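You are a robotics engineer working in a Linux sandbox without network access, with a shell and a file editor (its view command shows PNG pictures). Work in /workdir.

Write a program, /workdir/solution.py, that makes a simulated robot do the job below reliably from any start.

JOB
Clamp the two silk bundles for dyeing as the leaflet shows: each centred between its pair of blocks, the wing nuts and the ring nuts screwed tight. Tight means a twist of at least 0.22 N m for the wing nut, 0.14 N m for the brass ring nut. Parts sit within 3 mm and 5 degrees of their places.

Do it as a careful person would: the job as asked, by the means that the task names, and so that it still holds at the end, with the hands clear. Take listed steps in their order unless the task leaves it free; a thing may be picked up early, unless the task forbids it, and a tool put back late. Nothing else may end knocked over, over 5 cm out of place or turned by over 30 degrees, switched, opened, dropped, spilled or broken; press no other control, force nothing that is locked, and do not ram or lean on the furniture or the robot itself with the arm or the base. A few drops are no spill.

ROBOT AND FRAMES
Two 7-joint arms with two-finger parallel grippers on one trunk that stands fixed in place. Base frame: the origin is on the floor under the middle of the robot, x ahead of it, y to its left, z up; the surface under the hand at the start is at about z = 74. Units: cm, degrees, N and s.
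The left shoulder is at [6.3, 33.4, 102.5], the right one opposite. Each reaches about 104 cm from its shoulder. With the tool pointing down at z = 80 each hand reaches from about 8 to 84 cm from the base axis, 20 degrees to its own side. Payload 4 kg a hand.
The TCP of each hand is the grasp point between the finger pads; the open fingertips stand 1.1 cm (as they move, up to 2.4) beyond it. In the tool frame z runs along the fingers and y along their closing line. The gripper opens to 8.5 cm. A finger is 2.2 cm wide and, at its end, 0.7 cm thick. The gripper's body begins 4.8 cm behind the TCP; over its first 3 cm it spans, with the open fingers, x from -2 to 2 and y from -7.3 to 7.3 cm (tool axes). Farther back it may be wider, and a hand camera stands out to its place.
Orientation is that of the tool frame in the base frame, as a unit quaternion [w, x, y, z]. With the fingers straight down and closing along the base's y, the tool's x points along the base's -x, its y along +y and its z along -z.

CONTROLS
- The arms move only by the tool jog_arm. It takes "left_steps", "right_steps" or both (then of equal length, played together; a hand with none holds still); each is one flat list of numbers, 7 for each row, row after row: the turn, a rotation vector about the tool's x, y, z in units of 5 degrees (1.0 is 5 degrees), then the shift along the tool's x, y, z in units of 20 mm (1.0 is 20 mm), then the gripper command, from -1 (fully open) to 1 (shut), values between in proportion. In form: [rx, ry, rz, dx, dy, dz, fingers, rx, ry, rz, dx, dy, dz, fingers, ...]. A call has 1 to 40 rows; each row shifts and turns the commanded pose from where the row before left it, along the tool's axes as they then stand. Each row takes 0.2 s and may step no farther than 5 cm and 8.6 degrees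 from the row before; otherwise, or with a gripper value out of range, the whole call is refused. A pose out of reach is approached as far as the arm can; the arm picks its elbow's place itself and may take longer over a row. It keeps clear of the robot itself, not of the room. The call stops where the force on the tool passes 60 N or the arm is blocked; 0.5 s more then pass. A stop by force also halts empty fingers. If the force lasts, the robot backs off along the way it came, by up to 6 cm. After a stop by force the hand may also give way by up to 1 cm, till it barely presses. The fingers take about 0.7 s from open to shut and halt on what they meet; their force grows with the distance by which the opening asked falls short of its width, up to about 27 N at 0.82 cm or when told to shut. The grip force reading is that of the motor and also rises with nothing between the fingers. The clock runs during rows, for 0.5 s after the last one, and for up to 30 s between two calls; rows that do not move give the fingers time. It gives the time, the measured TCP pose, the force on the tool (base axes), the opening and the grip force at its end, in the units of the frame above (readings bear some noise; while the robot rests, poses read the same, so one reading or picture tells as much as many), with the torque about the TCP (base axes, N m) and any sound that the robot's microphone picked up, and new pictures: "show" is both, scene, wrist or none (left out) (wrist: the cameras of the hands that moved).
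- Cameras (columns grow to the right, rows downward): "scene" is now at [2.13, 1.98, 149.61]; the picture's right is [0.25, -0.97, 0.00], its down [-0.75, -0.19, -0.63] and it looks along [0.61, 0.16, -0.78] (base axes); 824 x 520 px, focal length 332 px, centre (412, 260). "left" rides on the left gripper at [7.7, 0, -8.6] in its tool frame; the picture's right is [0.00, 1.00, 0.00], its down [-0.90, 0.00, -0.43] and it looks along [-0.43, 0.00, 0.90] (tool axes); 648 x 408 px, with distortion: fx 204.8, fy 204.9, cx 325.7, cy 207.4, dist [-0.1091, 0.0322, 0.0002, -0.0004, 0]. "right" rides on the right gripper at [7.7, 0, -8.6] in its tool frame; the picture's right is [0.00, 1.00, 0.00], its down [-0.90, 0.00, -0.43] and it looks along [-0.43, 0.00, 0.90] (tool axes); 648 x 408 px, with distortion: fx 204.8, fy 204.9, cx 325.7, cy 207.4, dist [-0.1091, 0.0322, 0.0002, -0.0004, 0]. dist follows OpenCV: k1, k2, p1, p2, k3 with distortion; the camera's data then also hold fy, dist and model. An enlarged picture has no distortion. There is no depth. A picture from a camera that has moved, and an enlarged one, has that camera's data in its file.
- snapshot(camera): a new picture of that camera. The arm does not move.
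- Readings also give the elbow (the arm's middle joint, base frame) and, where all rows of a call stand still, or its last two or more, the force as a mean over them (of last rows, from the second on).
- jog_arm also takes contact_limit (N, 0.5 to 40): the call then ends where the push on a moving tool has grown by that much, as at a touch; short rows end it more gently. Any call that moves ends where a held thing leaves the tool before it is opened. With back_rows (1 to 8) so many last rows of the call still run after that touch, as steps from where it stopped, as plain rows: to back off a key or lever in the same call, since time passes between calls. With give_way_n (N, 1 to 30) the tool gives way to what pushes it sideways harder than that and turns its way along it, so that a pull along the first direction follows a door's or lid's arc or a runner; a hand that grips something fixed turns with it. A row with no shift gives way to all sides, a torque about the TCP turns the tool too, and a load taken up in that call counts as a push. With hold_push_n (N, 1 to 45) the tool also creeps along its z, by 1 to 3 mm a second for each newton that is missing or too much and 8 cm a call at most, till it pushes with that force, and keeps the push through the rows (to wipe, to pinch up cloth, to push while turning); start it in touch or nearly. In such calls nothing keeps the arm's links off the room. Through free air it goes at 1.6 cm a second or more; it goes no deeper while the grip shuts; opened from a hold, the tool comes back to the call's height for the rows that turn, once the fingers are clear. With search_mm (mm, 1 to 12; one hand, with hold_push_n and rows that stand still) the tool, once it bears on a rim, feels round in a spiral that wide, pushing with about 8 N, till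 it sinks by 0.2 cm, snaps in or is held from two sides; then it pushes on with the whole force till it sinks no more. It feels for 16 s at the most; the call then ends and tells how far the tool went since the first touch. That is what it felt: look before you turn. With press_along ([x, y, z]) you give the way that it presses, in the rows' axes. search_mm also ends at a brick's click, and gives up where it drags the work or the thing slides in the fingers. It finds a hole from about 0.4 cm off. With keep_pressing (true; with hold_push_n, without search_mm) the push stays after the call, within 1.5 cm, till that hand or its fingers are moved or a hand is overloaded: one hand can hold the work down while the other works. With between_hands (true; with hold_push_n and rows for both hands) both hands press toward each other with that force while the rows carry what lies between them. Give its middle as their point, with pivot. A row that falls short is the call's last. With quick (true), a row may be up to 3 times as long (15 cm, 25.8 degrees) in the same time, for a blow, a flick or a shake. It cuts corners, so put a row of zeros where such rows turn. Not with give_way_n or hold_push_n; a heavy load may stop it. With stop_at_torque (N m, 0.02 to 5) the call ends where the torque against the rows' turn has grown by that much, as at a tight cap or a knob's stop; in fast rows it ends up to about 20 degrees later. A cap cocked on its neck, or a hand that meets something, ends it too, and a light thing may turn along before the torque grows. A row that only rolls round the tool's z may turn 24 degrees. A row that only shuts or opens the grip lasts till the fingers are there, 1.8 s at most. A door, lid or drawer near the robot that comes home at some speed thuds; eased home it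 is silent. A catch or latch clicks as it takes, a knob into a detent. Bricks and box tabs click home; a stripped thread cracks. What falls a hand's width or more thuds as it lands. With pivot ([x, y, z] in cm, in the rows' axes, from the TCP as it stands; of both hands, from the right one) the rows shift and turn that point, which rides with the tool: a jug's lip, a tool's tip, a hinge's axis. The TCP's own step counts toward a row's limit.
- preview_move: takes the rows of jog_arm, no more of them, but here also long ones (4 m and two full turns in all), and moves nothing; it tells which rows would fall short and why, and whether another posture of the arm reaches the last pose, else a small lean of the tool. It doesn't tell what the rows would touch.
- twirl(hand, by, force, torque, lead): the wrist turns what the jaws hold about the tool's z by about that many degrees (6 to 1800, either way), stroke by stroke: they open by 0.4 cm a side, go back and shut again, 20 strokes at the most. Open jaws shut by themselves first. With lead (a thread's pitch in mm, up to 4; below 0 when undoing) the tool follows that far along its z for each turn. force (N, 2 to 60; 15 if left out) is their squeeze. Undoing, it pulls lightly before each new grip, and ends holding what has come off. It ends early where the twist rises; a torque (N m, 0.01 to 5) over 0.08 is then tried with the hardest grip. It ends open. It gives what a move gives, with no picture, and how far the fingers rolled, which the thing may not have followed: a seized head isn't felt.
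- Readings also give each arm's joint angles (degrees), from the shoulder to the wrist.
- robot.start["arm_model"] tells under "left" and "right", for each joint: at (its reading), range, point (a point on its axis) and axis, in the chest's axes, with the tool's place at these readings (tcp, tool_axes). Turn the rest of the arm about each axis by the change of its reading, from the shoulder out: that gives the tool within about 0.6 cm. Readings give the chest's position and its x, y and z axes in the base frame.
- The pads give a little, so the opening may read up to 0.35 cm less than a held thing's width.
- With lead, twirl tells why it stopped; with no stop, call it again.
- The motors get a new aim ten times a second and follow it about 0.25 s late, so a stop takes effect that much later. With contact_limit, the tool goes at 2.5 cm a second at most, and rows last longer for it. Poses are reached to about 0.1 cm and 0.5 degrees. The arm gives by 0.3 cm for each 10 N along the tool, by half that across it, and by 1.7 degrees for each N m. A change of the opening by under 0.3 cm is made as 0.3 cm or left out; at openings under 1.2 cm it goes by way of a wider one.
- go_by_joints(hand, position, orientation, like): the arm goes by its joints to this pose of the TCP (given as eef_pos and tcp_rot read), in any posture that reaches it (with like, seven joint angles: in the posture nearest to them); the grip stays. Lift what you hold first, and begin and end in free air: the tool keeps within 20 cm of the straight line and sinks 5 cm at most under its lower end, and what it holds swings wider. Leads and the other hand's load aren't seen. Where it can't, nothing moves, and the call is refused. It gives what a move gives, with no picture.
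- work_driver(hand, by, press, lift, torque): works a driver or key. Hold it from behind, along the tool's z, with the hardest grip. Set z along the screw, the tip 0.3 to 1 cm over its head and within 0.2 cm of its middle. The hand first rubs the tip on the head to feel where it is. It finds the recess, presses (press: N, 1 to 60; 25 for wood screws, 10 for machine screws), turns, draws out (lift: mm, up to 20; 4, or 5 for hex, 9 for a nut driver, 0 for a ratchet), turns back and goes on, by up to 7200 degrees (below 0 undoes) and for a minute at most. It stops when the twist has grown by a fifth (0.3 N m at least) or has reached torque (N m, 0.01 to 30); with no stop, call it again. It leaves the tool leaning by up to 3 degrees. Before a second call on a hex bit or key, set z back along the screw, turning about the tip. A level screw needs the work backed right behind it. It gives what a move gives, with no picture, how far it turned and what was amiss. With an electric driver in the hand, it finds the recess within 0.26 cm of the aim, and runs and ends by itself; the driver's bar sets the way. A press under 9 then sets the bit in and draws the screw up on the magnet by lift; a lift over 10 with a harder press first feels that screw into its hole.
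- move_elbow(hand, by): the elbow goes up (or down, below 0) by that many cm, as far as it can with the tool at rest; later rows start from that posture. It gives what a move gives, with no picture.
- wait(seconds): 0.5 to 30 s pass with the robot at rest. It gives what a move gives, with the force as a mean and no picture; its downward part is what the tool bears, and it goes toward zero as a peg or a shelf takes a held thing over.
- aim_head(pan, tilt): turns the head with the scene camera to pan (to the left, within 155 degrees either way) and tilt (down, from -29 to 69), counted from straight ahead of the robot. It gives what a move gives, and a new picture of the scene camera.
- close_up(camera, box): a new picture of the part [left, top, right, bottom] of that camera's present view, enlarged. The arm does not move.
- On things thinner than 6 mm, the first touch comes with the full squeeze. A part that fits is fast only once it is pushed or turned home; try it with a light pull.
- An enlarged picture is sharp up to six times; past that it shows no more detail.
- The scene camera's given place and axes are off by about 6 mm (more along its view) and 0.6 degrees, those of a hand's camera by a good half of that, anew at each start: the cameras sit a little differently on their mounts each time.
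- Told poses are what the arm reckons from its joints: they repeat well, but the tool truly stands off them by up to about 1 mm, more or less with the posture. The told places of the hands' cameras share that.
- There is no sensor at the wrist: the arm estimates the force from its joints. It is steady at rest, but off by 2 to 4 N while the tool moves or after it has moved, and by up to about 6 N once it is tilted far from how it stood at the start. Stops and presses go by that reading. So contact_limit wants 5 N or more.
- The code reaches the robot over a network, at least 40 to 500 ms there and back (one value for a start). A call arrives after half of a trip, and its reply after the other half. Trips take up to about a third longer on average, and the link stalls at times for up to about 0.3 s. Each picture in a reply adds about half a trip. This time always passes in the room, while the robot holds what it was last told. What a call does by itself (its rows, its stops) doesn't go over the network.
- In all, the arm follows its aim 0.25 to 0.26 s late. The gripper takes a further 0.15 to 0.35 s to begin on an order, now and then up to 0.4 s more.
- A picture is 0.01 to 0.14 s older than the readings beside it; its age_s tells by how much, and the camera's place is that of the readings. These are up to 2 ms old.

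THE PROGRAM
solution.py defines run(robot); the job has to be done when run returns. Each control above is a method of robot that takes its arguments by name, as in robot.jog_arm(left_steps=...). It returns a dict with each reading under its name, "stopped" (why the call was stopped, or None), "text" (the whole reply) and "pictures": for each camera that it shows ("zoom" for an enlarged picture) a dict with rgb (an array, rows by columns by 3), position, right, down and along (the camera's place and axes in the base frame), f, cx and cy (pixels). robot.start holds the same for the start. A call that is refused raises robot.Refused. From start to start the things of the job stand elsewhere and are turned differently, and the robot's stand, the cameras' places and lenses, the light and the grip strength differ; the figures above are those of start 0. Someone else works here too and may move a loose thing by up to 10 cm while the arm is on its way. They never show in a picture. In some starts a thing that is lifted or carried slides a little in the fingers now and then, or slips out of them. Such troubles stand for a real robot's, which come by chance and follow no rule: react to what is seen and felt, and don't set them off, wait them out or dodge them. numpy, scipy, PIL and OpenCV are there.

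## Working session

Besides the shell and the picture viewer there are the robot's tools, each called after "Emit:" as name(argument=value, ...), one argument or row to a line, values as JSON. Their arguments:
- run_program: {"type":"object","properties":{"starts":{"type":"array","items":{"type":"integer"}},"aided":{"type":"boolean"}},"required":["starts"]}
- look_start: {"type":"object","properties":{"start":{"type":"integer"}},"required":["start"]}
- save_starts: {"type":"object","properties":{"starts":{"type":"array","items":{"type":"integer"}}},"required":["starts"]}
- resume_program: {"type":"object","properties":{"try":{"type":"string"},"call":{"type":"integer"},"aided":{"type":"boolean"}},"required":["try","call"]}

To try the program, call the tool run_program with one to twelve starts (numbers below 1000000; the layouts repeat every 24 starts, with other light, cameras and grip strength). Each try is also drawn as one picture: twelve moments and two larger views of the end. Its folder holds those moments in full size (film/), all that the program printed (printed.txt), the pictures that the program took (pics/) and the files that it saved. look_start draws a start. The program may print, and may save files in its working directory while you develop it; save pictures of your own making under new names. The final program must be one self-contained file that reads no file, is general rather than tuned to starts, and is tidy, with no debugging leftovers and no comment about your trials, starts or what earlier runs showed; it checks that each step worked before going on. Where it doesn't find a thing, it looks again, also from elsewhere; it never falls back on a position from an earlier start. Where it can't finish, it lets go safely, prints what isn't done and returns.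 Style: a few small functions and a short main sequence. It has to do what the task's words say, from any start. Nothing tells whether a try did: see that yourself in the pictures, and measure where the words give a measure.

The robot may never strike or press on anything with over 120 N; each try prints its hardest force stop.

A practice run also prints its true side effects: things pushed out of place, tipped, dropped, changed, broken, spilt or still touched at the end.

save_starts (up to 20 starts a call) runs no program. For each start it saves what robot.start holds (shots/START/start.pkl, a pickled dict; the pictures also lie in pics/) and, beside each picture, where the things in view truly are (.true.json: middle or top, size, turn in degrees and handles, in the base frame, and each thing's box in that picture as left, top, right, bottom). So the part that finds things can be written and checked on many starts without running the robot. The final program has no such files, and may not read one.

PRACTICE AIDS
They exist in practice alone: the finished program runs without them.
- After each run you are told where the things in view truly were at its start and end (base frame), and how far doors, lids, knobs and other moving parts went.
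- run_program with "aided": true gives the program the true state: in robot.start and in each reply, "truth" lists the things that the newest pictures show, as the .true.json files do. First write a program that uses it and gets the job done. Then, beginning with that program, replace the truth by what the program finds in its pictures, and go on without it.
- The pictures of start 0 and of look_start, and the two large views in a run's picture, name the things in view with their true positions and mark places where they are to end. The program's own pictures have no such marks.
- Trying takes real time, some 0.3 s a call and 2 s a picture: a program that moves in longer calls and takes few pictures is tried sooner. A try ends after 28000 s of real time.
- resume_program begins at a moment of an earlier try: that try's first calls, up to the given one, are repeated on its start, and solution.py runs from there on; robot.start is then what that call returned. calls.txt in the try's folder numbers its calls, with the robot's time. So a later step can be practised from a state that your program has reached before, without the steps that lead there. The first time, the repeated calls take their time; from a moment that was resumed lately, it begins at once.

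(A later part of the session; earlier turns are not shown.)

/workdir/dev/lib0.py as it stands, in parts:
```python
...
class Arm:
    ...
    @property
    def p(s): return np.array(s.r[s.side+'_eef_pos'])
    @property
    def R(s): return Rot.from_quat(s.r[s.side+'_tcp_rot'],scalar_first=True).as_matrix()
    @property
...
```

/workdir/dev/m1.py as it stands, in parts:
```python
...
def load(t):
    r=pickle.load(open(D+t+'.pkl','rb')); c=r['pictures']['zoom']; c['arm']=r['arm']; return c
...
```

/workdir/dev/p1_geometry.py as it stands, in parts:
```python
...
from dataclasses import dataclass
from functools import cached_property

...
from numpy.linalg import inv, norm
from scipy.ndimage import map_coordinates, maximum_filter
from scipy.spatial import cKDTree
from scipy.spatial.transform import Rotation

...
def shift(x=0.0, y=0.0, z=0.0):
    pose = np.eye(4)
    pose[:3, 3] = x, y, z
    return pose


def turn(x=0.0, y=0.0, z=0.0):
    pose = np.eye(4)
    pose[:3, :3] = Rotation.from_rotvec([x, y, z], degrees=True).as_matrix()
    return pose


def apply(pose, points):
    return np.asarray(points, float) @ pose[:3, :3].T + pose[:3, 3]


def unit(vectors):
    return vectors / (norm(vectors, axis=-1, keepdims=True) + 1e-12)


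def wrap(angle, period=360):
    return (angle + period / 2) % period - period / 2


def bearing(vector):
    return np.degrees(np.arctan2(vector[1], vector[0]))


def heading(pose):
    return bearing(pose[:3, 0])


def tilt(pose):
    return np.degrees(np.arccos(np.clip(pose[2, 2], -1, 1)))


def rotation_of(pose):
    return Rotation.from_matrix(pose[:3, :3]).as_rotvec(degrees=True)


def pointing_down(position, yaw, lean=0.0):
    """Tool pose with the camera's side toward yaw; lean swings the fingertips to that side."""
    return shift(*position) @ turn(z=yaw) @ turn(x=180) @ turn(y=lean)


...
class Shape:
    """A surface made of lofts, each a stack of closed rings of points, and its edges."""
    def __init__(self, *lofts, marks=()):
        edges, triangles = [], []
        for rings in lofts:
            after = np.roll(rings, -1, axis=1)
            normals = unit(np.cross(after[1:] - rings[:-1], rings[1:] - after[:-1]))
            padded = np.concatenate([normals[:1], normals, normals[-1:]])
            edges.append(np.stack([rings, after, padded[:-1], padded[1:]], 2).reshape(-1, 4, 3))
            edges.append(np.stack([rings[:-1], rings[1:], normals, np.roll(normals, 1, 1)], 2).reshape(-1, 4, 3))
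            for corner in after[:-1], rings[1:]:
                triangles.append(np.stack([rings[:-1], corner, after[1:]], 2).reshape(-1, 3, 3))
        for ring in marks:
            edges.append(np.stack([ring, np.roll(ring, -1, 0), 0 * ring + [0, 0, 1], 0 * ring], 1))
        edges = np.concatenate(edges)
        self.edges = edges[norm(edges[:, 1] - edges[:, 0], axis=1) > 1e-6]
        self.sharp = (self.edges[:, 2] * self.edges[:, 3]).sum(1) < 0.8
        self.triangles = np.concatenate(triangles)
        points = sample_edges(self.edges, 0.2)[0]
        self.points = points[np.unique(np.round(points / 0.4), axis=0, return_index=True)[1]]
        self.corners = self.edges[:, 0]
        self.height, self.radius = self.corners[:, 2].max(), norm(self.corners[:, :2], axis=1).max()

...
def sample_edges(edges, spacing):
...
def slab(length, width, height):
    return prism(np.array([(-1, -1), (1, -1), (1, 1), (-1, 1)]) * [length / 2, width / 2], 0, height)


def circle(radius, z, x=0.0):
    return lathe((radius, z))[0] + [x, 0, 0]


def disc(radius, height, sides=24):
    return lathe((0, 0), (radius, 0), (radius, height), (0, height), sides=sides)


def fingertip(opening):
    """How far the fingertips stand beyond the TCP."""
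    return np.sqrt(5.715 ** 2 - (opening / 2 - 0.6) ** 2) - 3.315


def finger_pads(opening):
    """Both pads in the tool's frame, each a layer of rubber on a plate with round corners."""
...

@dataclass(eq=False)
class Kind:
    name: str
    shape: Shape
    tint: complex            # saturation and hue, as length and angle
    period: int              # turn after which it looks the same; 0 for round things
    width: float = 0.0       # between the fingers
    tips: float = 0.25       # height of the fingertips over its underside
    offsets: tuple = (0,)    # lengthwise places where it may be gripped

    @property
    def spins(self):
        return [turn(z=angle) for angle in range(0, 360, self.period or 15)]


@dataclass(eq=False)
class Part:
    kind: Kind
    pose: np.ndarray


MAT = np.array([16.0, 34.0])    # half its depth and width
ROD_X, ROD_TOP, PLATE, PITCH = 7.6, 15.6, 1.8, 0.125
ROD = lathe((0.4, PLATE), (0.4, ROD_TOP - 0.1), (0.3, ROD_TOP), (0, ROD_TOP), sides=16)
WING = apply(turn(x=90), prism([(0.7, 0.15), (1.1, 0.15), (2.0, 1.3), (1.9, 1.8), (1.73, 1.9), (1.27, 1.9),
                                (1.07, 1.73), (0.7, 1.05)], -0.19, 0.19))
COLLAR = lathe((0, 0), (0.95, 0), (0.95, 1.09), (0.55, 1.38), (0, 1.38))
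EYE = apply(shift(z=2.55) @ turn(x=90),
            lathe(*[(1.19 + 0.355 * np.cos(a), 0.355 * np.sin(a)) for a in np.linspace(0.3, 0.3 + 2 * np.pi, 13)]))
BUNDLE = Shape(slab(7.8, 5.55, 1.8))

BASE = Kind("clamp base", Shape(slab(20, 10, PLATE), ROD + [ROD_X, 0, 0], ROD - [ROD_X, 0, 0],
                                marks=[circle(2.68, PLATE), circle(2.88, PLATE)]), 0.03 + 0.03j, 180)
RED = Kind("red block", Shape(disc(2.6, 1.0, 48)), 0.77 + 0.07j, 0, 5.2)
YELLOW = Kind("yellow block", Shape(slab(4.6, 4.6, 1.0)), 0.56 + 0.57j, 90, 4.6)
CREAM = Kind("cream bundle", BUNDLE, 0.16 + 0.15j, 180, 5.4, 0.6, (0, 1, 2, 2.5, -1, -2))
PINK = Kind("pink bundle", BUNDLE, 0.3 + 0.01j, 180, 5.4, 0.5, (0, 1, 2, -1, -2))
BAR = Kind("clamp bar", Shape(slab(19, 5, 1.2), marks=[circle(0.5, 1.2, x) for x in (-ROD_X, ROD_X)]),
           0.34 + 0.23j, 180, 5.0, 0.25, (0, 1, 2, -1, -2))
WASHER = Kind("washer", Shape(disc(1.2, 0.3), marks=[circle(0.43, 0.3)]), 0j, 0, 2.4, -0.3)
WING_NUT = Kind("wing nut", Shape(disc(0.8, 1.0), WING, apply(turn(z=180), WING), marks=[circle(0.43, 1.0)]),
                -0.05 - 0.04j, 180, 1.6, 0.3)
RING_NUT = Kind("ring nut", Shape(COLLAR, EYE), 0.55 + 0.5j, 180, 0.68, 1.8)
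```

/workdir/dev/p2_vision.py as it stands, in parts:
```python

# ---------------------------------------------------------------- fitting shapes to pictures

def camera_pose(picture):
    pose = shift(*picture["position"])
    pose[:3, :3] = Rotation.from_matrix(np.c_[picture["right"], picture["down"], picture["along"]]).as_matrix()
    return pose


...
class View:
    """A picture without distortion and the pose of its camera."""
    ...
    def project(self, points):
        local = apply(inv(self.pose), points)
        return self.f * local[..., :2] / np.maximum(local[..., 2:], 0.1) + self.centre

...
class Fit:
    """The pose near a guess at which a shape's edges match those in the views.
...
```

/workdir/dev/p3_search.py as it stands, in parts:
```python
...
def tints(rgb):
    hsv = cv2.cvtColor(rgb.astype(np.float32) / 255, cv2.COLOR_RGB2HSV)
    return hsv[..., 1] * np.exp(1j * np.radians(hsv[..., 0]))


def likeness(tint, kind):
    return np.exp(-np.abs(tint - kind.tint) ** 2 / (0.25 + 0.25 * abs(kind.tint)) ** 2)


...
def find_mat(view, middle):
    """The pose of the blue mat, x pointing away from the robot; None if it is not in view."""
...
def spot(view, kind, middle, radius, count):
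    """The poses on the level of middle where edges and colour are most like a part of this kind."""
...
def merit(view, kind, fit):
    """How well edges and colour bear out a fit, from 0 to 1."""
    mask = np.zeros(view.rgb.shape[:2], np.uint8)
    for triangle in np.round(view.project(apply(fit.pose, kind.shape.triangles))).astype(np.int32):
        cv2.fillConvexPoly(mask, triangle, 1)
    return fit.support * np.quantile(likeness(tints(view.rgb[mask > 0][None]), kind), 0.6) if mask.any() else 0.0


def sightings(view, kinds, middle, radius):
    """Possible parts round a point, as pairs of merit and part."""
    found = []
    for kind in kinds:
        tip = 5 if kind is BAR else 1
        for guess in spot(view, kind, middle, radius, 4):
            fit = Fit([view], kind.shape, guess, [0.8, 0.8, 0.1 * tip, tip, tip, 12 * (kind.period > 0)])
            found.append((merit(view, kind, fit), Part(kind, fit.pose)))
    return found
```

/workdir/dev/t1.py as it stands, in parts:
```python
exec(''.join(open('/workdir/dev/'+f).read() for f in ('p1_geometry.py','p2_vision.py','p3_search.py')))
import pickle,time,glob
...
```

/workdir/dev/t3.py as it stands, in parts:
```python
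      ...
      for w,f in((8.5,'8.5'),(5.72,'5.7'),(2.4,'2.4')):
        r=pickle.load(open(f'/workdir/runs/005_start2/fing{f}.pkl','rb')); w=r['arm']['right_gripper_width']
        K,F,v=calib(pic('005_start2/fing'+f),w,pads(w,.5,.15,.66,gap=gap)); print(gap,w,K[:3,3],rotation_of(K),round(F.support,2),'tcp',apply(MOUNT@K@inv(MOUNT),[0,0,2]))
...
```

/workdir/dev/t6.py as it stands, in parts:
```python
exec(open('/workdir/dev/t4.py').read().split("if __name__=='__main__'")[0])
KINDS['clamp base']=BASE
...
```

```bash
cd /workdir && python3 - <<'E'
s=open('dev/p1_geometry.py').read()
a=s.index('@dataclass(eq=False)\nclass Kind'); b=s.index('@dataclass(eq=False)\nclass Part')
s=s[:a]+'''@dataclass(eq=False)
class Kind:
    name: str
    shape: Shape
    tint: complex            # saturation and hue, as length and angle
    clarity: float           # share of its edges that a picture usually shows
    period: int              # turn after which it looks the same; 0 for round things
    grips: tuple = ()        # the first is the proper one

    @property
    def spins(self):
        return [turn(z=angle) for angle in range(0, 360, self.period or 15)]


@dataclass(eq=False)
class Grip:
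    width: float             # between the fingers
    tips: float              # height of the fingertips over the part's underside
    offsets: tuple = (0,)    # places along the part where it may be taken
    leans: tuple = (0, 8, -8, 16, -16, 24, 32)
    yaw: float = 0.0         # 0 closes across the part, 90 along it


'''+s[b:]
a=s.index('BASE = Kind(')
s=s[:a]+'''BASE = Kind("clamp base", Shape(slab(20, 10, PLATE), ROD + [ROD_X, 0, 0], ROD - [ROD_X, 0, 0],
                                marks=[circle(2.68, PLATE), circle(2.88, PLATE)]), 0.03 + 0.03j, 0.45, 180)
RED = Kind("red block", Shape(disc(2.6, 1.0, 48)), 0.77 + 0.07j, 0.6, 0, (Grip(5.2, 0.25),))
YELLOW = Kind("yellow block", Shape(slab(4.6, 4.6, 1.0)), 0.56 + 0.57j, 0.6, 90, (Grip(4.6, 0.25),))
CREAM = Kind("cream bundle", BUNDLE, 0.16 + 0.15j, 0.55, 180,
             (Grip(5.4, 0.6, (0, 1, -1, 1.8, 2.5)), Grip(7.6, 0.6, yaw=90)))
PINK = Kind("pink bundle", BUNDLE, 0.3 + 0.01j, 0.52, 180, CREAM.grips)
BAR = Kind("clamp bar", Shape(slab(19, 5, 1.2), marks=[circle(0.5, 1.2, x) for x in (-ROD_X, ROD_X)]),
           0.34 + 0.23j, 0.55, 180, (Grip(5.0, 0.25, (0, 1, -1, 2, -2)),))
WASHER = Kind("washer", Shape(disc(1.2, 0.3), marks=[circle(0.43, 0.3)]), 0j, 0.33, 0,
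              (Grip(2.4, -0.35), Grip(2.4, 0.03, leans=(0,))))
WING_NUT = Kind("wing nut", Shape(disc(0.8, 1.0), WING, apply(turn(z=180), WING), marks=[circle(0.43, 1.0)]),
                0j, 0.26, 180, (Grip(1.6, 0.3), Grip(4.0, 0.5, yaw=90)))
RING_NUT = Kind("ring nut", Shape(COLLAR, EYE), 0.55 + 0.5j, 0.47, 180, (Grip(0.7, 1.8), Grip(3.1, 1.8, yaw=90)))
NUTS = WING_NUT, RING_NUT

# The leaflet's order, with each part's place on the base.
LEAFLET = [(kind, shift(z=z)) for kind, z in ((RED, 1.8), (CREAM, 2.8), (RED, 4.6), (BAR, 5.6),
                                              (YELLOW, 6.8), (PINK, 7.8), (YELLOW, 9.55), (BAR, 10.55))]
LEAFLET += [(kind, shift(x, 0, z)) for kind, z in ((WASHER, 11.73), (WING_NUT, 12.0), (RING_NUT, 14.73))
            for x in (-ROD_X, ROD_X)]
LET_GO = {WASHER: 0.5, WING_NUT: 0.75, RING_NUT: 0.7}    # height over its place at which a part is first let go
'''
s=s.replace('''        points = sample_edges(self.edges, 0.2)[0]
        self.points = points[np.unique(np.round(points / 0.4), axis=0, return_index=True)[1]]
''','')
s=s.replace('''def rotation_of(pose):''','''def levelled(pose):
    return shift(*pose[:3, 3]) @ turn(z=heading(pose))


def gap(one, other):
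    return norm(one[:3, 3] - other[:3, 3])


def rotation_of(pose):''')
s=s.replace('''    pose: np.ndarray

''','''    pose: np.ndarray

    @property
    def corners(self):
        return apply(self.pose, self.kind.shape.corners)

    @property
    def triangles(self):
        return apply(self.pose, self.kind.shape.triangles)

''')
s=s.replace("from functools import cached_property","from functools import cached_property, lru_cache").replace("from scipy.ndimage import map_coordinates, maximum_filter\nfrom scipy.spatial import cKDTree\n","from scipy.ndimage import maximum_filter\n")
s=s.replace("MAT = np.array([16.0, 34.0])    # half its depth and width\n","MAT, MAT_THICKNESS, RAIL = np.array([16.0, 34.0]), 0.87, 0.8    # half depth and width; the washers lie on rails\n")
open('dev/p1_geometry.py','w').write(s)
s=open('dev/p3_search.py').read()
s=s.replace('''"""How well edges and colour bear out a fit, from 0 to 1."""''','''"""How well edges and colour bear out a fit; about 1 for a part in plain sight."""''')
s=s.replace('''    return fit.support * np.quantile(likeness(tints(view.rgb[mask > 0][None]), kind), 0.6) if mask.any() else 0.0
''','''    if not mask.any():
        return 0.0
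    return fit.support / kind.clarity * np.quantile(likeness(tints(view.rgb[mask > 0][None]), kind), 0.6)
''')
a=s.index("def sightings")
s=s[:a]+'''def sightings(view, kind, middle, radius):
    """Likely parts of a kind round a point, as pairs of merit and part."""
    tip, yaw = 5 if kind is BAR else 1, 12 if kind.period else 0
    spread = [0.8, 0.8, 0.1 * tip, tip, tip, yaw] if kind is not BASE else [2, 2, 2, 1, 1, 4]
    fits = [Fit([view], kind.shape, guess, spread) for guess in spot(view, kind, middle, radius, 4)]
    found = [(merit(view, kind, fit), Part(kind, fit.pose)) for fit in fits]
    return [(score, part) for score, part in found if score > 0.6]
'''
open('dev/p3_search.py','w').write(s)
E
cat > dev/p4_arm.py <<'E'


# ---------------------------------------------------------------- the arms

MOUNT = shift(7.68, 0, -8.583) @ turn(y=-25.5) @ turn(z=90)    # the hand camera in the tool's frame
REACH, WRIST = 72.8, 31.0                                      # shoulder to wrist at most; wrist to TCP
ELBOW_UP = [0, 15, 0, 100, 0, 65, 0]
PLAY = 1.4                                                     # extra opening round a part
HOUSING = [((-2, -7, -7.8), (2, 7, -4.8)), ((-3.2, -6.4, -10.3), (3.2, 6.4, -7.8)),
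           ((-3.8, -3.8, -14), (3.8, 3.8, -10.3)), ((-5.4, -2.6, -12.2), (-3.2, 2.6, -8.5)),
           ((3.8, -1.3, -14), (6.4, 1.3, -10.7)), ((6.4, -1.3, -11.6), (9.8, 1.3, -8.4)),
           ((-4.5, -4.5, -17), (8, 4.5, -14)), ((-5, -5, -26), (5, 5, -17))]


class Trouble(Exception):
    """A step has not worked out as planned."""


def finger_boxes(inner, outer):
    """Boxes round both fingers, in the tool's frame, as they move between two openings."""
    tip = fingertip(inner)
    one = np.array([((-x, inner / 2, back), (x, outer / 2 + y, front)) for x, y, back, front in
                    ((1.1, 0.7, tip - 1, tip), (1.1, 1.4, tip - 4, tip - 1), (1.9, 3.1, -4.8, tip - 4))])
    return np.concatenate([one, np.sort(one * [1, -1, 1], axis=1)])


@lru_cache(maxsize=None)
def gripper_skin(inner, outer, margin):
    """Points all over the gripper, grown by a margin everywhere but beyond the fingertips."""
    grow = np.array([[-1], [1]])
    fingers = np.minimum(finger_boxes(inner, outer) + grow * margin, [np.inf, np.inf, fingertip(inner)])
    skin = []
    for low, high in np.concatenate([fingers, HOUSING + grow * (margin + 0.2)]):
        axes = [np.linspace(a, b, int((b - a) / 0.65) + 2) for a, b in zip(low, high)]
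        points = np.stack(np.meshgrid(*axes), -1).reshape(-1, 3)
        skin.append(points[(points == high).any(1) | (points == low)[:, :2].any(1)])
    return np.concatenate(skin)


def close_up(robot, camera, whole, points, margin):
    """An enlarged picture of some points and a margin round them; whole is the camera's full view."""
    pixels, border = whole.project(points), margin * whole.f / norm(points - whole.pose[:3, 3], axis=1).mean()
    low, high = np.clip([pixels.min(0) - border, pixels.max(0) + border], 0, whole.size)
    half = whole.size / 2 * np.clip(((high - low) / whole.size).max(), 0.22, 1)
    middle = np.clip((low + high) / 2, half, whole.size - half)
    box = [int(edge) for edge in np.r_[middle - half, middle + half]]
    return robot.close_up(camera=camera, box=box)["pictures"]["zoom"]


class Arm:
    """One arm with its gripper and camera. Poses are in the frame in which its pictures are given."""

    def __init__(self, robot, side):
        self.robot, self.side, sign = robot, side, 1 if side == "left" else -1
        self.shoulder = np.array([6.3, 33.4 * sign, 102.5])
        self.rest = pointing_down((40, 5 + 41 * sign, 100), 0, 15)
        self.rolls = np.array([-120, 120]) - 15 * sign
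        self.bias, self.correction = np.eye(4), np.eye(4)
        self.command, self.parked = -1.0, False
        self.held = None    # a Part, posed in the tool's frame
        self.note(robot.start)

    def note(self, reply):
        w, x, y, z = reply[self.side + "_tcp_rot"]
        self.position = shift(*reply[self.side + "_eef_pos"])
        self.rotation = turn(*Rotation.from_quat([x, y, z, w]).as_rotvec(degrees=True))
        self.width, self.twist = reply[self.side + "_gripper_width"], reply[self.side + "_moment"][2]
        return reply.get("stopped")

    @property
    def pose(self):
        return self.position @ self.bias @ self.rotation

    def span(self, tool):
        """From the shoulder to the wrist."""
        return tool[:3, 3] - WRIST * tool[:3, 2] - self.shoulder

    def roll(self, tool):
        """How far the hand is turned about the upright from the middle of its range."""
        return wrap(bearing([tool[0, 0] - tool[1, 1], tool[1, 0] + tool[0, 1]]) - bearing(self.span(tool)))

    def within_reach(self, tool):
        span = self.span(tool)
        excess = max(0.0, norm(span[:2]) - np.sqrt(REACH ** 2 - span[2] ** 2))
        return shift(*-excess * unit(span[:2])) @ tool

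    def line(self, start, goal, step):
        """Poses from start to goal, one per row, that keep the wrist within its range."""
        ends = []
        for tool in start, goal:
            yaw = bearing(self.span(tool)) + self.roll(tool)
            ends.append(np.r_[tool[:3, 3], rotation_of(tool @ turn(x=180) @ turn(z=-yaw)), yaw])
        change = ends[1] - ends[0]
        count = int(max(norm(change[:3]) / step, (norm(change[3:6]) + abs(change[6])) / 8.3)) + 1
        return [shift(*at[:3]) @ turn(*at[3:6]) @ turn(z=at[6]) @ turn(x=180)
                for at in np.linspace(*ends, count + 1)[1:]]

    def jog(self, steps, **options):
        """Makes steps, each in the tool's frame; tells why it stopped early, if it did."""
        for first in range(0, len(steps), 40):
            rows = [[*rotation_of(step) / 5, *step[:3, 3] / 2, self.command] for step in steps[first:first + 40]]
            stopped = self.note(self.robot.jog_arm(**{self.side + "_steps": np.ravel(rows).tolist()}, **options))
            if self.held and self.width < 0.25:
                name, self.held = self.held.kind.name, None
                raise Trouble(f"the {name} has slipped out of the fingers")
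            if stopped:
                return stopped

    def follow(self, poses, **options):
        self.parked = False
        return self.jog([inv(before) @ after for before, after in zip([self.pose] + poses, poses)], **options)

    def move(self, *goals, step=3.0):
        legs = zip((self.pose,) + goals, goals)
        stopped = self.follow([pose for start, goal in legs for pose in self.line(start, goal, step)])
        if stopped:
            self.jog([np.eye(4)] * 5)
            raise Trouble(f"the {self.side} arm was stopped: {stopped}")

    def settle(self, goal):
        """Moves to a pose as closely as the joints allow."""
        for gain in 1.0, 0.8, 0.7, 0.7, 0.5:
            self.move(shift(*(1 - gain) * (self.pose - goal)[:3, 3]) @ goal, step=1.5)
            if norm((self.pose - goal)[:3, 3] * [1, 1, 0.5]) < 0.045:
                return
        if gap(self.pose, goal) > 0.25:
            raise Trouble(f"the {self.side} hand does not get to its place")

    def feel_to(self, goal, step):
        """Moves gently to a pose; False if something is in the way."""
        for _ in range(3):
            before = self.pose
            if not self.follow(self.line(before, goal, step), contact_limit=12) or gap(self.pose, goal) < 0.3:
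                return True
            if gap(self.pose, before) < 0.3:
                break
        return False

    def open(self, width):
        self.command, self.held = max(-1.0, 1 - width / 4.25), None
        self.jog([np.eye(4)])

    def shut(self):
        self.command = 1.0
        self.jog([np.eye(4)])

    def go_by_joints(self, tool):
        x, y, z, w = Rotation.from_matrix(tool[:3, :3]).as_quat().tolist()
        self.note(self.robot.go_by_joints(hand=self.side, position=tool[:3, 3].tolist(),
                                          orientation=[w, x, y, z], like=ELBOW_UP))

    def look(self, points, margin):
        """A close view of some points; it also aligns the arm's readings with its pictures."""
        whole = View(self.robot.start["pictures"][self.side])
        whole.pose = self.pose @ MOUNT @ self.correction
        picture = close_up(self.robot, self.side, whole, points, margin)
        self.bias = inv(self.position) @ camera_pose(picture) @ inv(MOUNT) @ inv(self.rotation)
        return View(picture, self.correction)

    def calibrate(self):
        """Finds how the camera truly sits from where it sees the finger pads; tells whether it saw them."""
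        self.open(6.0)
        pads = finger_pads(self.width)
        view = self.look(apply(self.pose, pads.corners), 1.3)
        fit = Fit([view], pads, self.pose, [0.9, 0.9, 1.2, 0.5, 0.5, 0.6], view.pose)
        if fit.support > 0.4:
            self.correction = self.correction @ inv(view.pose) @ self.pose @ inv(fit.pose) @ view.pose
        return fit.support > 0.4

    def cover(self):
        """Triangles of the fingers and the palm, which hide things from the hand's camera."""
        boxes = np.concatenate([finger_boxes(self.width, self.width), HOUSING[:2]])
        lofts = [slab(*(high - low)) + [*(low + high)[:2] / 2, low[2]] for low, high in boxes]
        return apply(self.pose, Shape(*lofts).triangles)
E
cat > dev/p5_bench.py <<'E'


# ---------------------------------------------------------------- what is where on the bench

class Relief:
    """A height map of the bench, for testing whether something stays clear of all that stands on it."""
    CELL, HALF = 0.15, 400

    def __init__(self, mat, parts):
        self.origin = inv(mat)
        y, x = (np.mgrid[-self.HALF:self.HALF, -self.HALF:self.HALF] * self.CELL)
        self.heights = np.where((np.abs(x) < MAT[0]) & (np.abs(y) < MAT[1]), 0, -MAT_THICKNESS)
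        leaflet = np.where(np.abs(y) < 21, np.minimum(4 * (x - MAT[0] - 2.5), 30), -MAT_THICKNESS)
        triangles = apply(self.origin, np.concatenate([part.triangles for part in parts]))
        for triangle in triangles[np.argsort(triangles[..., 2].max(1))]:
            cv2.fillConvexPoly(self.heights, self.cells(triangle), triangle[:, 2].max())
        self.heights = np.maximum(self.heights, leaflet)

    def cells(self, points):
        return np.clip(points[:, :2] / self.CELL + self.HALF + 0.5, 0, 2 * self.HALF - 1).astype(np.int32)

    def clears(self, pose, points):
        points = apply(self.origin @ pose, points)
        columns, rows = self.cells(points).T
        return (points[:, 2] > self.heights[rows, columns] - 0.15).all()


class Bench:
    """Both arms, and the mat, the base and the parts as they were last seen."""

    def __init__(self, robot):
        self.robot, self.arms = robot, [Arm(robot, "left"), Arm(robot, "right")]
        self.head_correction = np.eye(4)
        self.mat = self.base = None
        self.loose, self.rails = [], []
        self.fitted = []    # Parts posed in the base's frame, in the leaflet's order

    @property
    def stack(self):
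        return [Part(part.kind, self.base.pose @ part.pose) for part in self.fitted]

    def relief(self, without=None):
        return Relief(self.mat, [self.base] + self.stack + self.rails + [p for p in self.loose if p is not without])

    def over_rods(self, arm, tool, clearance=2.0):
        """The tool pose raised till the hand and what it holds pass over the rods."""
        points = [gripper_skin(1.0, 8.5, 0.0)] + ([arm.held.corners] if arm.held else [])
        rise = self.mat[2, 3] + ROD_TOP + clearance - apply(tool, np.concatenate(points))[:, 2].min()
        return arm.within_reach(shift(z=max(rise, 0.0)) @ tool)

    def park(self, arm):
        if not arm.parked:
            arm.move(self.over_rods(arm, arm.pose), arm.rest)
            arm.go_by_joints(arm.rest)
            arm.parked = True

    def other(self, arm):
        return self.arms[arm is self.arms[0]]

    def travel(self, arm, tool):
        """Takes one hand up, across and down to a pose, with the other hand out of the way."""
        self.park(self.other(arm))
        arm.move(self.over_rods(arm, arm.pose), self.over_rods(arm, tool))
        arm.move(tool, step=1.1)

    def measure(self, arm, part, spread, views=(), hiding=()):
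        """The part's pose as a hand camera sees it, near the pose it is thought to have; else None."""
        views = views or [arm.look(part.corners, spread[0] + 0.8)]
        near = [p for p in [self.base] + self.stack + self.loose if 1e-6 < gap(p.pose, part.pose) < 20]
        cover = [arm.cover()] + [p.triangles for p in near + list(hiding)]
        spread = np.array(spread) * [1, 1, 1, 1, 1, part.kind.period > 0]
        fit = Fit(views, part.kind.shape, part.pose, spread, cover=cover)
        return fit.pose if fit.support > 0.6 * part.kind.clarity else None

    def measure_base(self, arm, slack, views=()):
        """Brings the base's pose up to date from where the hand is; slack is how far it may be off."""
        held = [Part(arm.held.kind, arm.pose @ arm.held.pose)] if arm.held else []
        views = [arm.look(self.base.corners, 1 + slack), *views]
        pose = self.measure(arm, Part(BASE, levelled(self.base.pose)), [slack, slack, slack / 2, 0.6, 0.6, 4 * slack],
                            views, held)
        if pose is None:
            raise Trouble("the base is not where it was")
        self.base.pose = pose

    def head_view(self, whole, middle, radius):
        corners = middle + radius * np.array([(-1, -1, 0), (1, -1, 0), (1, 1, 0), (-1, 1, 0)])
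        return View(close_up(self.robot, "scene", whole, corners, 0), self.head_correction)

    def aim_head(self, pan):
        for arm in self.arms:
            self.park(arm)
        return View(self.robot.aim_head(pan=pan, tilt=50)["pictures"]["scene"], self.head_correction)

    def find_base(self):
        """Finds the mat and the base with the head, measures the base with a hand and aligns the head to it."""
        level = 74 + MAT_THICKNESS if self.mat is None else self.mat[2, 3]
        for pan in 5, 30, -20:
            whole = self.aim_head(pan)
            mat = find_mat(whole, np.array([60, 0, level]))
            view = mat is not None and self.head_view(whole, mat[:3, 3], 24)
            found = view and sightings(view, BASE, mat[:3, 3], 16)
            if found:
                break
        else:
            raise Trouble("the mat with the base is not in sight")
        self.mat, self.base = mat, max(found, key=lambda sighting: sighting[0])[1]
        seen = self.base.pose
        tool = pointing_down(seen[:3, 3] + [-8, 0, ROD_TOP + 6], 0, 25)
        arm = min(self.arms, key=lambda arm: norm(arm.span(tool)))
        self.travel(arm, tool)
        for slack in 3.5, 0.6:
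            self.measure_base(arm, slack)
        fix = self.base.pose @ inv(seen)
        self.head_correction = self.head_correction @ inv(view.pose) @ fix @ view.pose
        self.mat = levelled(fix @ mat)
        self.mat[2, 3] = self.base.pose[2, 3]

    def outlooks(self):
        """Lists of views, each with the middle and radius of what it covers: the head's, the hands', the far ones."""
        def from_head(spots):
            whole = self.aim_head(5)
            return [(self.head_view(whole, middle, 24), middle, 23) for middle in apply(self.mat, spots)]

        yield from_head([(0, 19, 0), (0, -19, 0)])
        for middle in apply(self.mat, [(x, y, 0) for y in (0, -22, 22) for x in (9, -9)]):
            tool = pointing_down(middle + [-5, 0, ROD_TOP + 8], 0, 22)
            arm = min(self.arms, key=lambda arm: norm(arm.span(tool)))
            self.travel(arm, arm.within_reach(tool))
            yield [(arm.look(middle[None], 15), middle, 13)]
        yield from_head([(-30, 22, 0), (-30, -22, 0), (0, 55, 0), (0, -55, 0)] - np.array([0, 0, MAT_THICKNESS]))

    def search(self, wanted):
        """Looks for the loose parts till one of the wanted kind is among them."""
        needed = [kind for kind, _ in LEAFLET[len(self.fitted):]]
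        for outlook in self.outlooks():
            found = [(0.7, part) for part in self.loose]
            for (view, middle, radius), kind in itertools.product(outlook, dict.fromkeys(needed)):
                found += sightings(view, kind, middle + [0, 0, RAIL * (kind is WASHER)], radius)
            self.loose = []
            for _, part in sorted(found, key=lambda sighting: -sighting[0]):
                taken = any(gap(p.pose, part.pose) < 0.6 * min(p.kind.shape.radius + part.kind.shape.radius, 6)
                            for p in self.loose + self.stack)
                if not taken and sum(p.kind is part.kind for p in self.loose) < needed.count(part.kind):
                    self.loose.append(Part(part.kind, part.pose if tilt(part.pose) > 3 else levelled(part.pose)))
            self.rails = self.rails or [Part(WASHER_RAIL, shift(*(p.pose - self.mat)[:2, 3]) @ self.mat)
                                        for p in self.loose if p.kind is WASHER]
            if any(part.kind is wanted for part in self.loose):
                return
        raise Trouble(f"no {wanted.name} is to be seen")
E
cat > dev/p6_plan.py <<'E'


# ---------------------------------------------------------------- choosing hand and grip

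@dataclass
class Move:
    cost: float
    arm: Arm
    part: Part
    grip: Grip
    grasp: np.ndarray    # the tool in the part's frame
    goal: np.ndarray     # where the part is to go


def cheapest(options):
    """The option of least cost among (cost, option) pairs."""
    return min(options, key=lambda pair: pair[0], default=(np.inf, None))


def strain(arm, tool, relief, width, rise):
    """The cost of a tool pose and of rising from it; infinite where it is out of reach or touches something."""
    span, roll = norm(arm.span(shift(z=rise) @ tool)), arm.roll(tool)
    if not 30 < span < REACH or not arm.rolls[0] < roll < arm.rolls[1]:
        return np.inf
    cost = np.inf
    for margin, crowding in (0.1, 7), (0.35, 3), (0.7, 1), (1.3, 0):
        if not relief.clears(tool, gripper_skin(width, min(width + PLAY, 8.5), margin)):
            break
        cost = crowding
    return cost + max(0.0, span - 70) + (roll / 90) ** 2


def grasps(grip, leans):
    """Tool poses in a part's frame, with their costs. A leaning hand holds it by the pads' lower corners."""
    for offset, lean in itertools.product(grip.offsets, leans):
        side = np.clip(lean / 30, -0.5, 0.5)
        height = grip.tips + (1.1 - abs(side)) * abs(np.sin(np.radians(lean)))
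        tool = pointing_down((offset, 0, height), grip.yaw, lean) @ shift(side, 0, -fingertip(grip.width))
        yield abs(offset) * 0.7 + abs(lean) / 8, tool


def plan_move(bench, part, goal, final, relief):
    """The best way to carry a part to a goal, or None. Nuts go onto the rods in their proper grip, held upright."""
    kind, moves = part.kind, []
    strict = final and kind in NUTS
    rise = bench.mat[2, 3] + ROD_TOP + 0.7 - goal[2, 3] if final else 3.0
    for arm, (rank, grip) in itertools.product(bench.arms, enumerate(kind.grips[:1] if strict else kind.grips)):
        for cost, grasp in grasps(grip, (0,) if strict else grip.leans):
            taking, spin = cheapest((strain(arm, part.pose @ spin @ grasp, relief, grip.width, 3.0), spin)
                                    for spin in kind.spins)
            if cost + 5 * rank + taking < cheapest(moves)[0]:
                laying, end = cheapest((strain(arm, goal @ end @ grasp, relief, grip.width, rise), end)
                                       for end in kind.spins)
                cost += 5 * rank + taking + laying
                moves.append((cost, Move(cost, arm, part, grip, spin @ grasp, goal @ end @ inv(spin))))
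    cost, move = cheapest(moves)
    return move if cost < np.inf else None


def free_spots(bench, kind, relief):
    """Poses on the mat where a part would lie clear of all else, those handiest for both arms first."""
    size = np.abs(kind.shape.corners[:, :2]).max(0)
    footprint = np.array([(x, y, 0) for x in np.linspace(-1, 1, 25) * (size[0] + 1.2)
                          for y in np.linspace(-1, 1, 11) * (size[1] + 1.2)])
    spots = [bench.mat @ shift(x, y) for x in np.arange(-12.5, 10, 2.5) for y in np.arange(-30, 31, 3)]
    for spot_pose in sorted(spots, key=lambda pose: max(norm(pose[:3, 3] - arm.shoulder) for arm in bench.arms)):
        for yaw in (90, 0, 45, 135)[:4 if kind.period == 180 else 1]:
            pose = spot_pose @ turn(z=yaw)
            on_mat = (np.abs(apply(inv(bench.mat) @ pose, kind.shape.corners)[:, :2]) < MAT - 0.5).all()
            if on_mat and relief.clears(pose, footprint):
                yield pose


def plan_relay(bench, part, goal, relief):
    """A move to a free spot from which the part can be carried on to its goal, or None."""
    for pose in itertools.islice(free_spots(bench, part.kind, relief), 25):
        onward = plan_move(bench, Part(part.kind, pose), goal, True, relief)
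        move = onward and plan_move(bench, part, pose, False, relief)
        if move:
            return move
E
sed -i 's/^NUTS = WING_NUT, RING_NUT/WASHER_RAIL = Kind("rail", Shape(slab(5.4, 0.6, RAIL)), 0j, 0.0, 180)\n&/' dev/p1_geometry.py
cat > dev/t7.py <<'E'
exec(''.join(open('/workdir/dev/'+f).read() for f in ('p1_geometry.py','p2_vision.py','p3_search.py','p4_arm.py','p5_bench.py','p6_plan.py')))
import pickle,time,glob,json,sys,types
np.set_printoptions(precision=2, suppress=True, linewidth=200)
KINDS={'red':RED,'yellow':YELLOW,'cream':CREAM,'pink':PINK,'clamp bar':BAR,'steel':WASHER,'wing':WING_NUT,'brass':RING_NUT,'clamp base':BASE}
def fake(S):
    r=pickle.load(open(f'/workdir/shots/{S}/start.pkl','rb')); parts=[]
    for f in glob.glob(f'/workdir/shots/{S}/pics/*.true.json'):
        T=json.load(open(f)); T=T if isinstance(T,list) else T[[k for k in T if isinstance(T[k],list)][0]]
        for t in T:
            for n,k in KINDS.items():
                if t['name'].startswith(n):
                    p=Part(k,shift(*t['centre'][:2],74.87+.8*(k is WASHER))@turn(z=t['yaw']))
                    if not any(gap(p.pose,q.pose)<.3 for q in parts): parts.append(p)
    b=Bench(types.SimpleNamespace(start=r)); b.base=[p for p in parts if p.kind is BASE][0]; b.loose=[p for p in parts if p.kind is not BASE]
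    bx,by={7:(64.5,16.5),17:(64.5,1.5)}.get(S,b.base.pose[:2,3]); b.mat=shift(bx+2.5,by,74.87)
    b.loose=[p for p in b.loose if p.kind is not WASHER]+[Part(WASHER,shift(bx+13,by+y,75.67)) for y in(4,-4)]
    b.rails=[Part(WASHER_RAIL,shift(bx+13,by+y,74.87)) for y in(4,-4)]
    return b
def desc(m):
    t=m.part.pose@m.grasp; lean=np.degrees(np.arcsin(t[2,0])); c=apply(inv(m.grasp),[0,0,m.grip.tips])
    return f'{m.arm.side[0].upper()}{lean:.0f}'+(f'o{-c[0]:.1f}' if abs(c[0])>.7 else '')+('*' if m.grip is not m.part.kind.grips[0] else '')+f'({m.cost:.0f})'
def play(b):
    out=[]
    for kind,place in LEAFLET:
        goal=b.base.pose@shift(z=LET_GO.get(kind,0))@place; ps=[p for p in b.loose if p.kind is kind]; tag=kind.name.replace('clamp ','')[:2]
        if not ps: out.append(tag+':?'); b.fitted.append(Part(kind,place)); continue
        ms=[m for m in(plan_move(b,p,goal,True,b.relief(p)) for p in ps) if m]
        if ms: m=min(ms,key=lambda m:m.cost); out.append(tag+':'+desc(m))
        else:
            ms=[m for m in(plan_relay(b,p,goal,b.relief(p)) for p in ps) if m]
            if not ms: out.append(tag+':FAIL'); b.loose.remove(ps[0]); b.fitted.append(Part(kind,place)); continue
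            m=min(ms,key=lambda m:m.cost); d=desc(m); m.part.pose=m.goal; m=plan_move(b,m.part,goal,True,b.relief(m.part)); out.append(tag+':'+d+'>'+desc(m))
        b.loose.remove(m.part); b.fitted.append(Part(kind,place))
    return out
if __name__=='__main__':
  for S in range(24):
    t=time.time(); print(S,*play(fake(S)),f'{time.time()-t:.0f}s',flush=True)
E
python3 dev/t7.py
```

```text
0 re:L0(3) cr:L0o2.5(6) re:L8(5) ba:L8o1.3(3) ye:L0(1) pi:L0(1) ye:R16(4) ba:L0(2) wa:L8(3) wa:L8(3) wi:L0(4) wi:L0(4) ri:L0(1) ri:L0(1) 2s
1 re:R0(1) cr:L0o2.5(6) re:R0(0) ba:L8o1.3(3) ye:R0(0) pi:L0(1) ye:R0(0) ba:L0(1) wa:L8(3) wa:R8(3) wi:L0(4) wi:L0(4) ri:R0(3) ri:R0(1) 2s
2 re:R0(1) cr:R0o2.5(5) re:R0(0) ba:L8o1.3(3) ye:R0(0) pi:L0(1) ye:R0(1) ba:L0(1) wa:R8(3) wa:L8(4) wi:L0(10) wi:R0(4) ri:R0(1) ri:R0(1) 2s
3 re:R0(2) cr:L0o2.5(7) re:R8(4) ba:L8o1.3(3) ye:R8(2) pi:L0(0) ye:R8(3) ba:L0(4) wa:L16(4) wa:R16(4) wi:L0(7) wi:L24(5)>R0(12) ri:R0(2)>L0(2) ri:R0(1) 2s
4 re:R8(4) cr:L0o2.5(6) re:R8(5) ba:L8o1.3(3) ye:R8(4) pi:L0(1) ye:R8(4) ba:L0(3) wa:L16(4) wa:L16(4) wi:L0(4) wi:R0(5) ri:R8(2)>L0(8) ri:R0(2) 1s
5 re:R0(1) cr:R0o2.5(8) re:R0(3) ba:L8o1.3(4) ye:R0(2) pi:L8(3) ye:R8(2) ba:L16(3) wa:R16(4) wa:L16(5) wi:R0(7) wi:R0(5) ri:R0(2)>L0(2) ri:R0(2) 1s
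6 re:R0(2) cr:L0o2.5(7) re:R8(4) ba:L8o1.3(3) ye:R0(2) pi:L0(1) ye:R8(1) ba:L0(4) wa:L16(4) wa:R16(4) wi:L0(4) wi:R16(5)>R0(12) ri:R0(1)>L0(2) ri:R0(1) 2s
7 re:L8(6) cr:L0o2.5(6) re:L32(8) ba:L8o1.3(4) ye:R32(8) pi:L0(1) ye:R24(8) ba:L0(3) wa:L8(3) wa:L8(4) wi:L0(6) wi:L-16(4)>L0(4) ri:L0(1) ri:L0(2) 1s
8 re:L32(8) cr:L0o2.5(6) re:L32(8) ba:L8o1.3(3) ye:L0(2) pi:L0(1) ye:R24(5) ba:L0(3) wa:L8(3) wa:L8(4) wi:L0(4) wi:L0(4) ri:L0(1) ri:L0(2) 1s
9 re:L8(4) cr:L16o2.3(14) re:L8(5) ba:L8o1.3(3) ye:L0(1) pi:L0(1) ye:R16(3) ba:L0o-1.0(3) wa:L8(3) wa:L8(3) wi:L0(4) wi:L0(4) ri:L0(1) ri:L0(1) 2s
10 re:R8(4) cr:L0o2.5(6) re:R8(5) ba:L8o1.3(3) ye:R8(4) pi:L0(1) ye:R8(3) ba:L0(3) wa:L16(4) wa:L16(4) wi:L0(4) wi:L0(6) ri:R8(3)>L0(8) ri:R0(2) 1s
11 re:R8(4) cr:L0o2.5(6) re:R8(5) ba:L8o1.3(3) ye:R8(4) pi:L0(1) ye:R8(3) ba:L0(3) wa:L16(4) wa:L16(4) wi:L0(4) wi:L0(6) ri:R8(3)>L0(8) ri:R0(2) 1s
12 re:R0(2) cr:L0o2.5(8) re:R8(4) ba:L8o1.3(3) ye:R8(3) pi:L0(1) ye:R8(3) ba:L0(4) wa:L16(4) wa:R16(4) wi:L0(4) wi:R-16(5)>R0(12) ri:R0(1)>L0(2) ri:R0(1) 2s
13 re:R8(4) cr:L0o2.5(6) re:R8(4) ba:L8o1.3(3) ye:L0(1) pi:L0(1) ye:R8(2) ba:L0(2) wa:L8(3) wa:L8(3) wi:L0(4) wi:L-16(7)>R0(11) ri:L0(1) ri:R0(1) 2s
14 re:R0(1) cr:R0o2.5(5) re:R0(0) ba:L8o1.3(3) ye:R0(0) pi:L0(0) ye:R0(1) ba:L0(1) wa:R8(3) wa:L8(4) wi:R0(3) wi:R0(4) ri:R0(1) ri:R0(1) 1s
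15 re:R0(1) cr:R16o2.3(18) re:R0(0) ba:L8o1.3(3) ye:R0(0) pi:L0(1) ye:R0(0) ba:L8(1) wa:L8(3) wa:R8(3) wi:L0(4) wi:L0(4) ri:R0(3) ri:R0(1) 1s
16 re:R8(4) cr:L0o2.5(6) re:R8(4) ba:L8o1.3(3) ye:L0(2) pi:L0(1) ye:R8(2) ba:L0(2) wa:L8(3) wa:L8(3) wi:L0(7) wi:R32(7)>R0(11) ri:L0(1) ri:R0(1) 2s
17 re:R0(1) cr:L16o2.3(11) re:R8(4) ba:L8o1.3(3) ye:R0(1) pi:L0(2) ye:R0(2) ba:L0(4) wa:L16(4) wa:FAIL wi:R0(6) wi:R0(10) ri:R0(4) ri:R0(2) 3s
18 re:R8(4) cr:L0o2.5(6) re:R8(5) ba:L8o1.3(6) ye:R8(4) pi:L0(1) ye:R8(3) ba:L0(1) wa:L16(4) wa:L16(4) wi:L0(4) wi:L0(6) ri:R8(3)>L0(8) ri:R0(2) 1s
19 re:R0(1) cr:L0o2.5(6) re:R0(1) ba:L8o1.3(3) ye:R0(0) pi:L0(1) ye:R0(2) ba:L0(1) wa:L8(3) wa:L8(3) wi:L0(4) wi:L0(4) ri:L0(1) ri:R0(1) 2s
20 re:R0(1) cr:L0o2.5(6) re:R0(1) ba:L8o1.3(3) ye:R0(0) pi:L0(1) ye:R0(1) ba:L0(1) wa:L8(3) wa:L8(3) wi:L0(4) wi:L0(4) ri:L0(1) ri:R0(1) 2s
21 re:R8(4) cr:L0o2.5(8) re:R8(5) ba:L8o1.3(6) ye:R8(4) pi:L0(1) ye:R8(3) ba:L0(1) wa:L16(4) wa:L16(4) wi:L0(4) wi:L0(6) ri:R8(4)>L0(8) ri:R0(2) 2s
22 re:R0(1) cr:L0o2.5(6) re:R0(1) ba:L8o1.3(3) ye:R0(0) pi:L0(1) ye:R0(1) ba:L0(1) wa:L8(3) wa:L8(3) wi:L0(4) wi:L0(4) ri:L0(1) ri:R0(1) 2s
23 re:R0(1) cr:R0o2.5(10) re:R0(0) ba:L8o1.3(3) ye:R0(0) pi:L0(1) ye:R0(1) ba:L0(1) wa:L8(3) wa:R8(3) wi:L0(4) wi:L0(4) ri:R0(3) ri:R0(1) 2s
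```

```bash
cd /workdir && python3 - <<'E'
s=open('dev/p4_arm.py').read()
a=s.index('HOUSING ='); b=s.index('\n\nclass Trouble')
s=s[:a]+'''HOUSING = np.array([((low, -side, -far), (high, side, -near)) for low, high, side, near, far in (
    (-2, 2, 4.4, 4.8, 7.8), (-1.4, 1.4, 6.8, 5.2, 9.3), (-3, 3, 3.6, 7.8, 14),    # palm, links, body
    (-3.8, 3.8, 2.2, 10.3, 14), (-5.4, -3, 2.4, 8.5, 12.2),                       # body and plug
    (3.8, 6.4, 1.3, 10.7, 14), (6.4, 9.8, 1.3, 8.4, 11.6),                        # stalk and camera
    (-4.5, 8, 4.5, 14, 17), (-4.5, 4.5, 4.5, 17, 26))])                           # wrist
'''+s[b:]
s=s.replace('''                    ((1.1, 0.7, tip - 1, tip), (1.1, 1.4, tip - 4, tip - 1), (1.9, 3.1, -4.8, tip - 4))])''','''                    ((1.1, 0.7, tip - 1, tip), (1.1, 1.4, tip - 4, tip - 1), (1.9, 1.4, -5.2, tip - 4),
                     (1.4, 3.2, -5.2, tip - 4.2))])''')
open('dev/p4_arm.py','w').write(s)
s=open('dev/p1_geometry.py').read()
s=s.replace("(0, 8, -8, 16, -16, 24, 32)","(0, 5, -5, 10, -10, 14, 18, -18, 24, 32)")
open('dev/p1_geometry.py','w').write(s)
s=open('dev/p6_plan.py').read()
a=s.index('def plan_relay')
s=s[:a]+'''def plan_relay(bench, part, goal, relief):
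    """The best move to a free spot from which the part can be carried on to its goal, with the cost of both."""
    moves = []
    for pose in itertools.islice(free_spots(bench, part.kind, relief), 30):
        onward = plan_move(bench, Part(part.kind, pose), goal, True, relief)[0]
        if onward < cheapest(moves)[0]:
            cost, move = plan_move(bench, part, pose, False, relief)
            moves.append((cost + onward + 4, move))
    return cheapest(moves)


def plan(bench, parts, goal):
    """The next move that brings one of the parts toward the goal."""
    reliefs = [(part, bench.relief(part)) for part in parts]
    moves = [plan_move(bench, part, goal, True, relief) for part, relief in reliefs]
    if cheapest(moves)[0] > 9:
        moves += [plan_relay(bench, part, goal, relief) for part, relief in reliefs]
    cost, move = cheapest(moves)
    if cost == np.inf:
        raise Trouble(f"neither hand can get at the {parts[0].kind.name}")
    return move
'''
s=s.replace("    cost: float\n","").replace("    goal: np.ndarray     # where the part is to go\n","    goal: np.ndarray     # where the part is to go\n    final: bool          # whether that is its place in the clamp\n")
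s=s.replace('''                cost += 5 * rank + taking + laying
                moves.append((cost, Move(cost, arm, part, grip, spin @ grasp, goal @ end @ inv(spin))))
    cost, move = cheapest(moves)
    return move if cost < np.inf else None
''','''                move = Move(arm, part, grip, spin @ grasp, goal @ end @ inv(spin), final)
                moves.append((cost + 5 * rank + taking + laying, move))
    return cheapest(moves)
''').replace("The best way to carry a part to a goal, or None. Nuts go onto the rods in their proper grip, held upright.","The best way to carry a part to a goal, with its cost. Nuts go on upright and in their proper grip.")
open('dev/p6_plan.py','w').write(s)
s=open('dev/t7.py').read()
a=s.index("        ms=[m for m in(plan_move"); b=s.index("        b.loose.remove(m.part)")
s=s[:a]+'''        try:
            d=''
            for i in range(4):
                m=plan(b,ps,goal); m.cost=plan_move(b,m.part,m.goal,m.final,b.relief(m.part))[0]; d+=desc(m); m.part.pose=m.goal
                if m.final: break
            out.append(tag+':'+d)
        except Trouble: out.append(tag+':FAIL'); b.loose.remove(ps[0]); b.fitted.append(Part(kind,place)); continue
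'''+s[b:]
s=s.replace("print(S,*play(fake(S))","print(S,*[o for o in play(fake(S)) if not __import__('re').fullmatch(r'..:[^(]*\\([0-5]\\)',o)]")
open('dev/t7.py','w').write(s)
E
python3 dev/t7.py
```

```text
0 cr:L0o2.5(6) 4s
1 cr:L0o2.5(6) 3s
2 wi:L0(8) 3s
3 cr:L0o2.5(7) wi:L0(7) wi:R18(3)R0(5) ri:R5(2)L0(2) 5s
4 cr:L0o2.5(6) ri:R0(0)L0(1) 5s
5 cr:R0o2.5(8) wi:R0(7) ri:R5(2)L0(2) 4s
6 cr:L0o2.5(7) wi:R18(3)R0(5) ri:R5(1)L0(2) 5s
7 cr:L0o2.5(6) re:L14(7) wi:L0(6) wi:L-18(3)L0(4) 3s
8 cr:L0o2.5(6) 3s
9 cr:L5(1)L0o2.5(5) 6s
10 cr:L0o2.5(6) wi:L0(6) ri:R0(1)L0(1) 5s
11 cr:L0o2.5(6) wi:L0(6) ri:R0(1)L0(1) 5s
12 cr:L0o2.5(8) wi:R18(4)R0(5) ri:R5(1)L0(2) 4s
13 cr:L0o2.5(6) wi:L-10(2)L0(3) 4s
14 3s
15 cr:L-10o-1.3(3)L0o2.5(5) 7s
16 cr:L0o2.5(6) wi:L0(7) wi:L32(6)L0(3) 4s
17 cr:L18o2.9(8) wa:FAIL wi:R0(6) wi:R0(10) 6s
18 cr:L0o2.5(6) ba:L5o1.2(6) wi:L0(6) ri:R0(1)L0(1) 5s
19 cr:L0o2.5(6) 3s
20 cr:L0o2.5(6) 3s
21 cr:L0o2.5(8) ba:L5o1.2(6) wi:L0(6) ri:R0(2)L0(1) 5s
22 cr:L0o2.5(6) 3s
23 cr:R0o2.5(10) 7s
```

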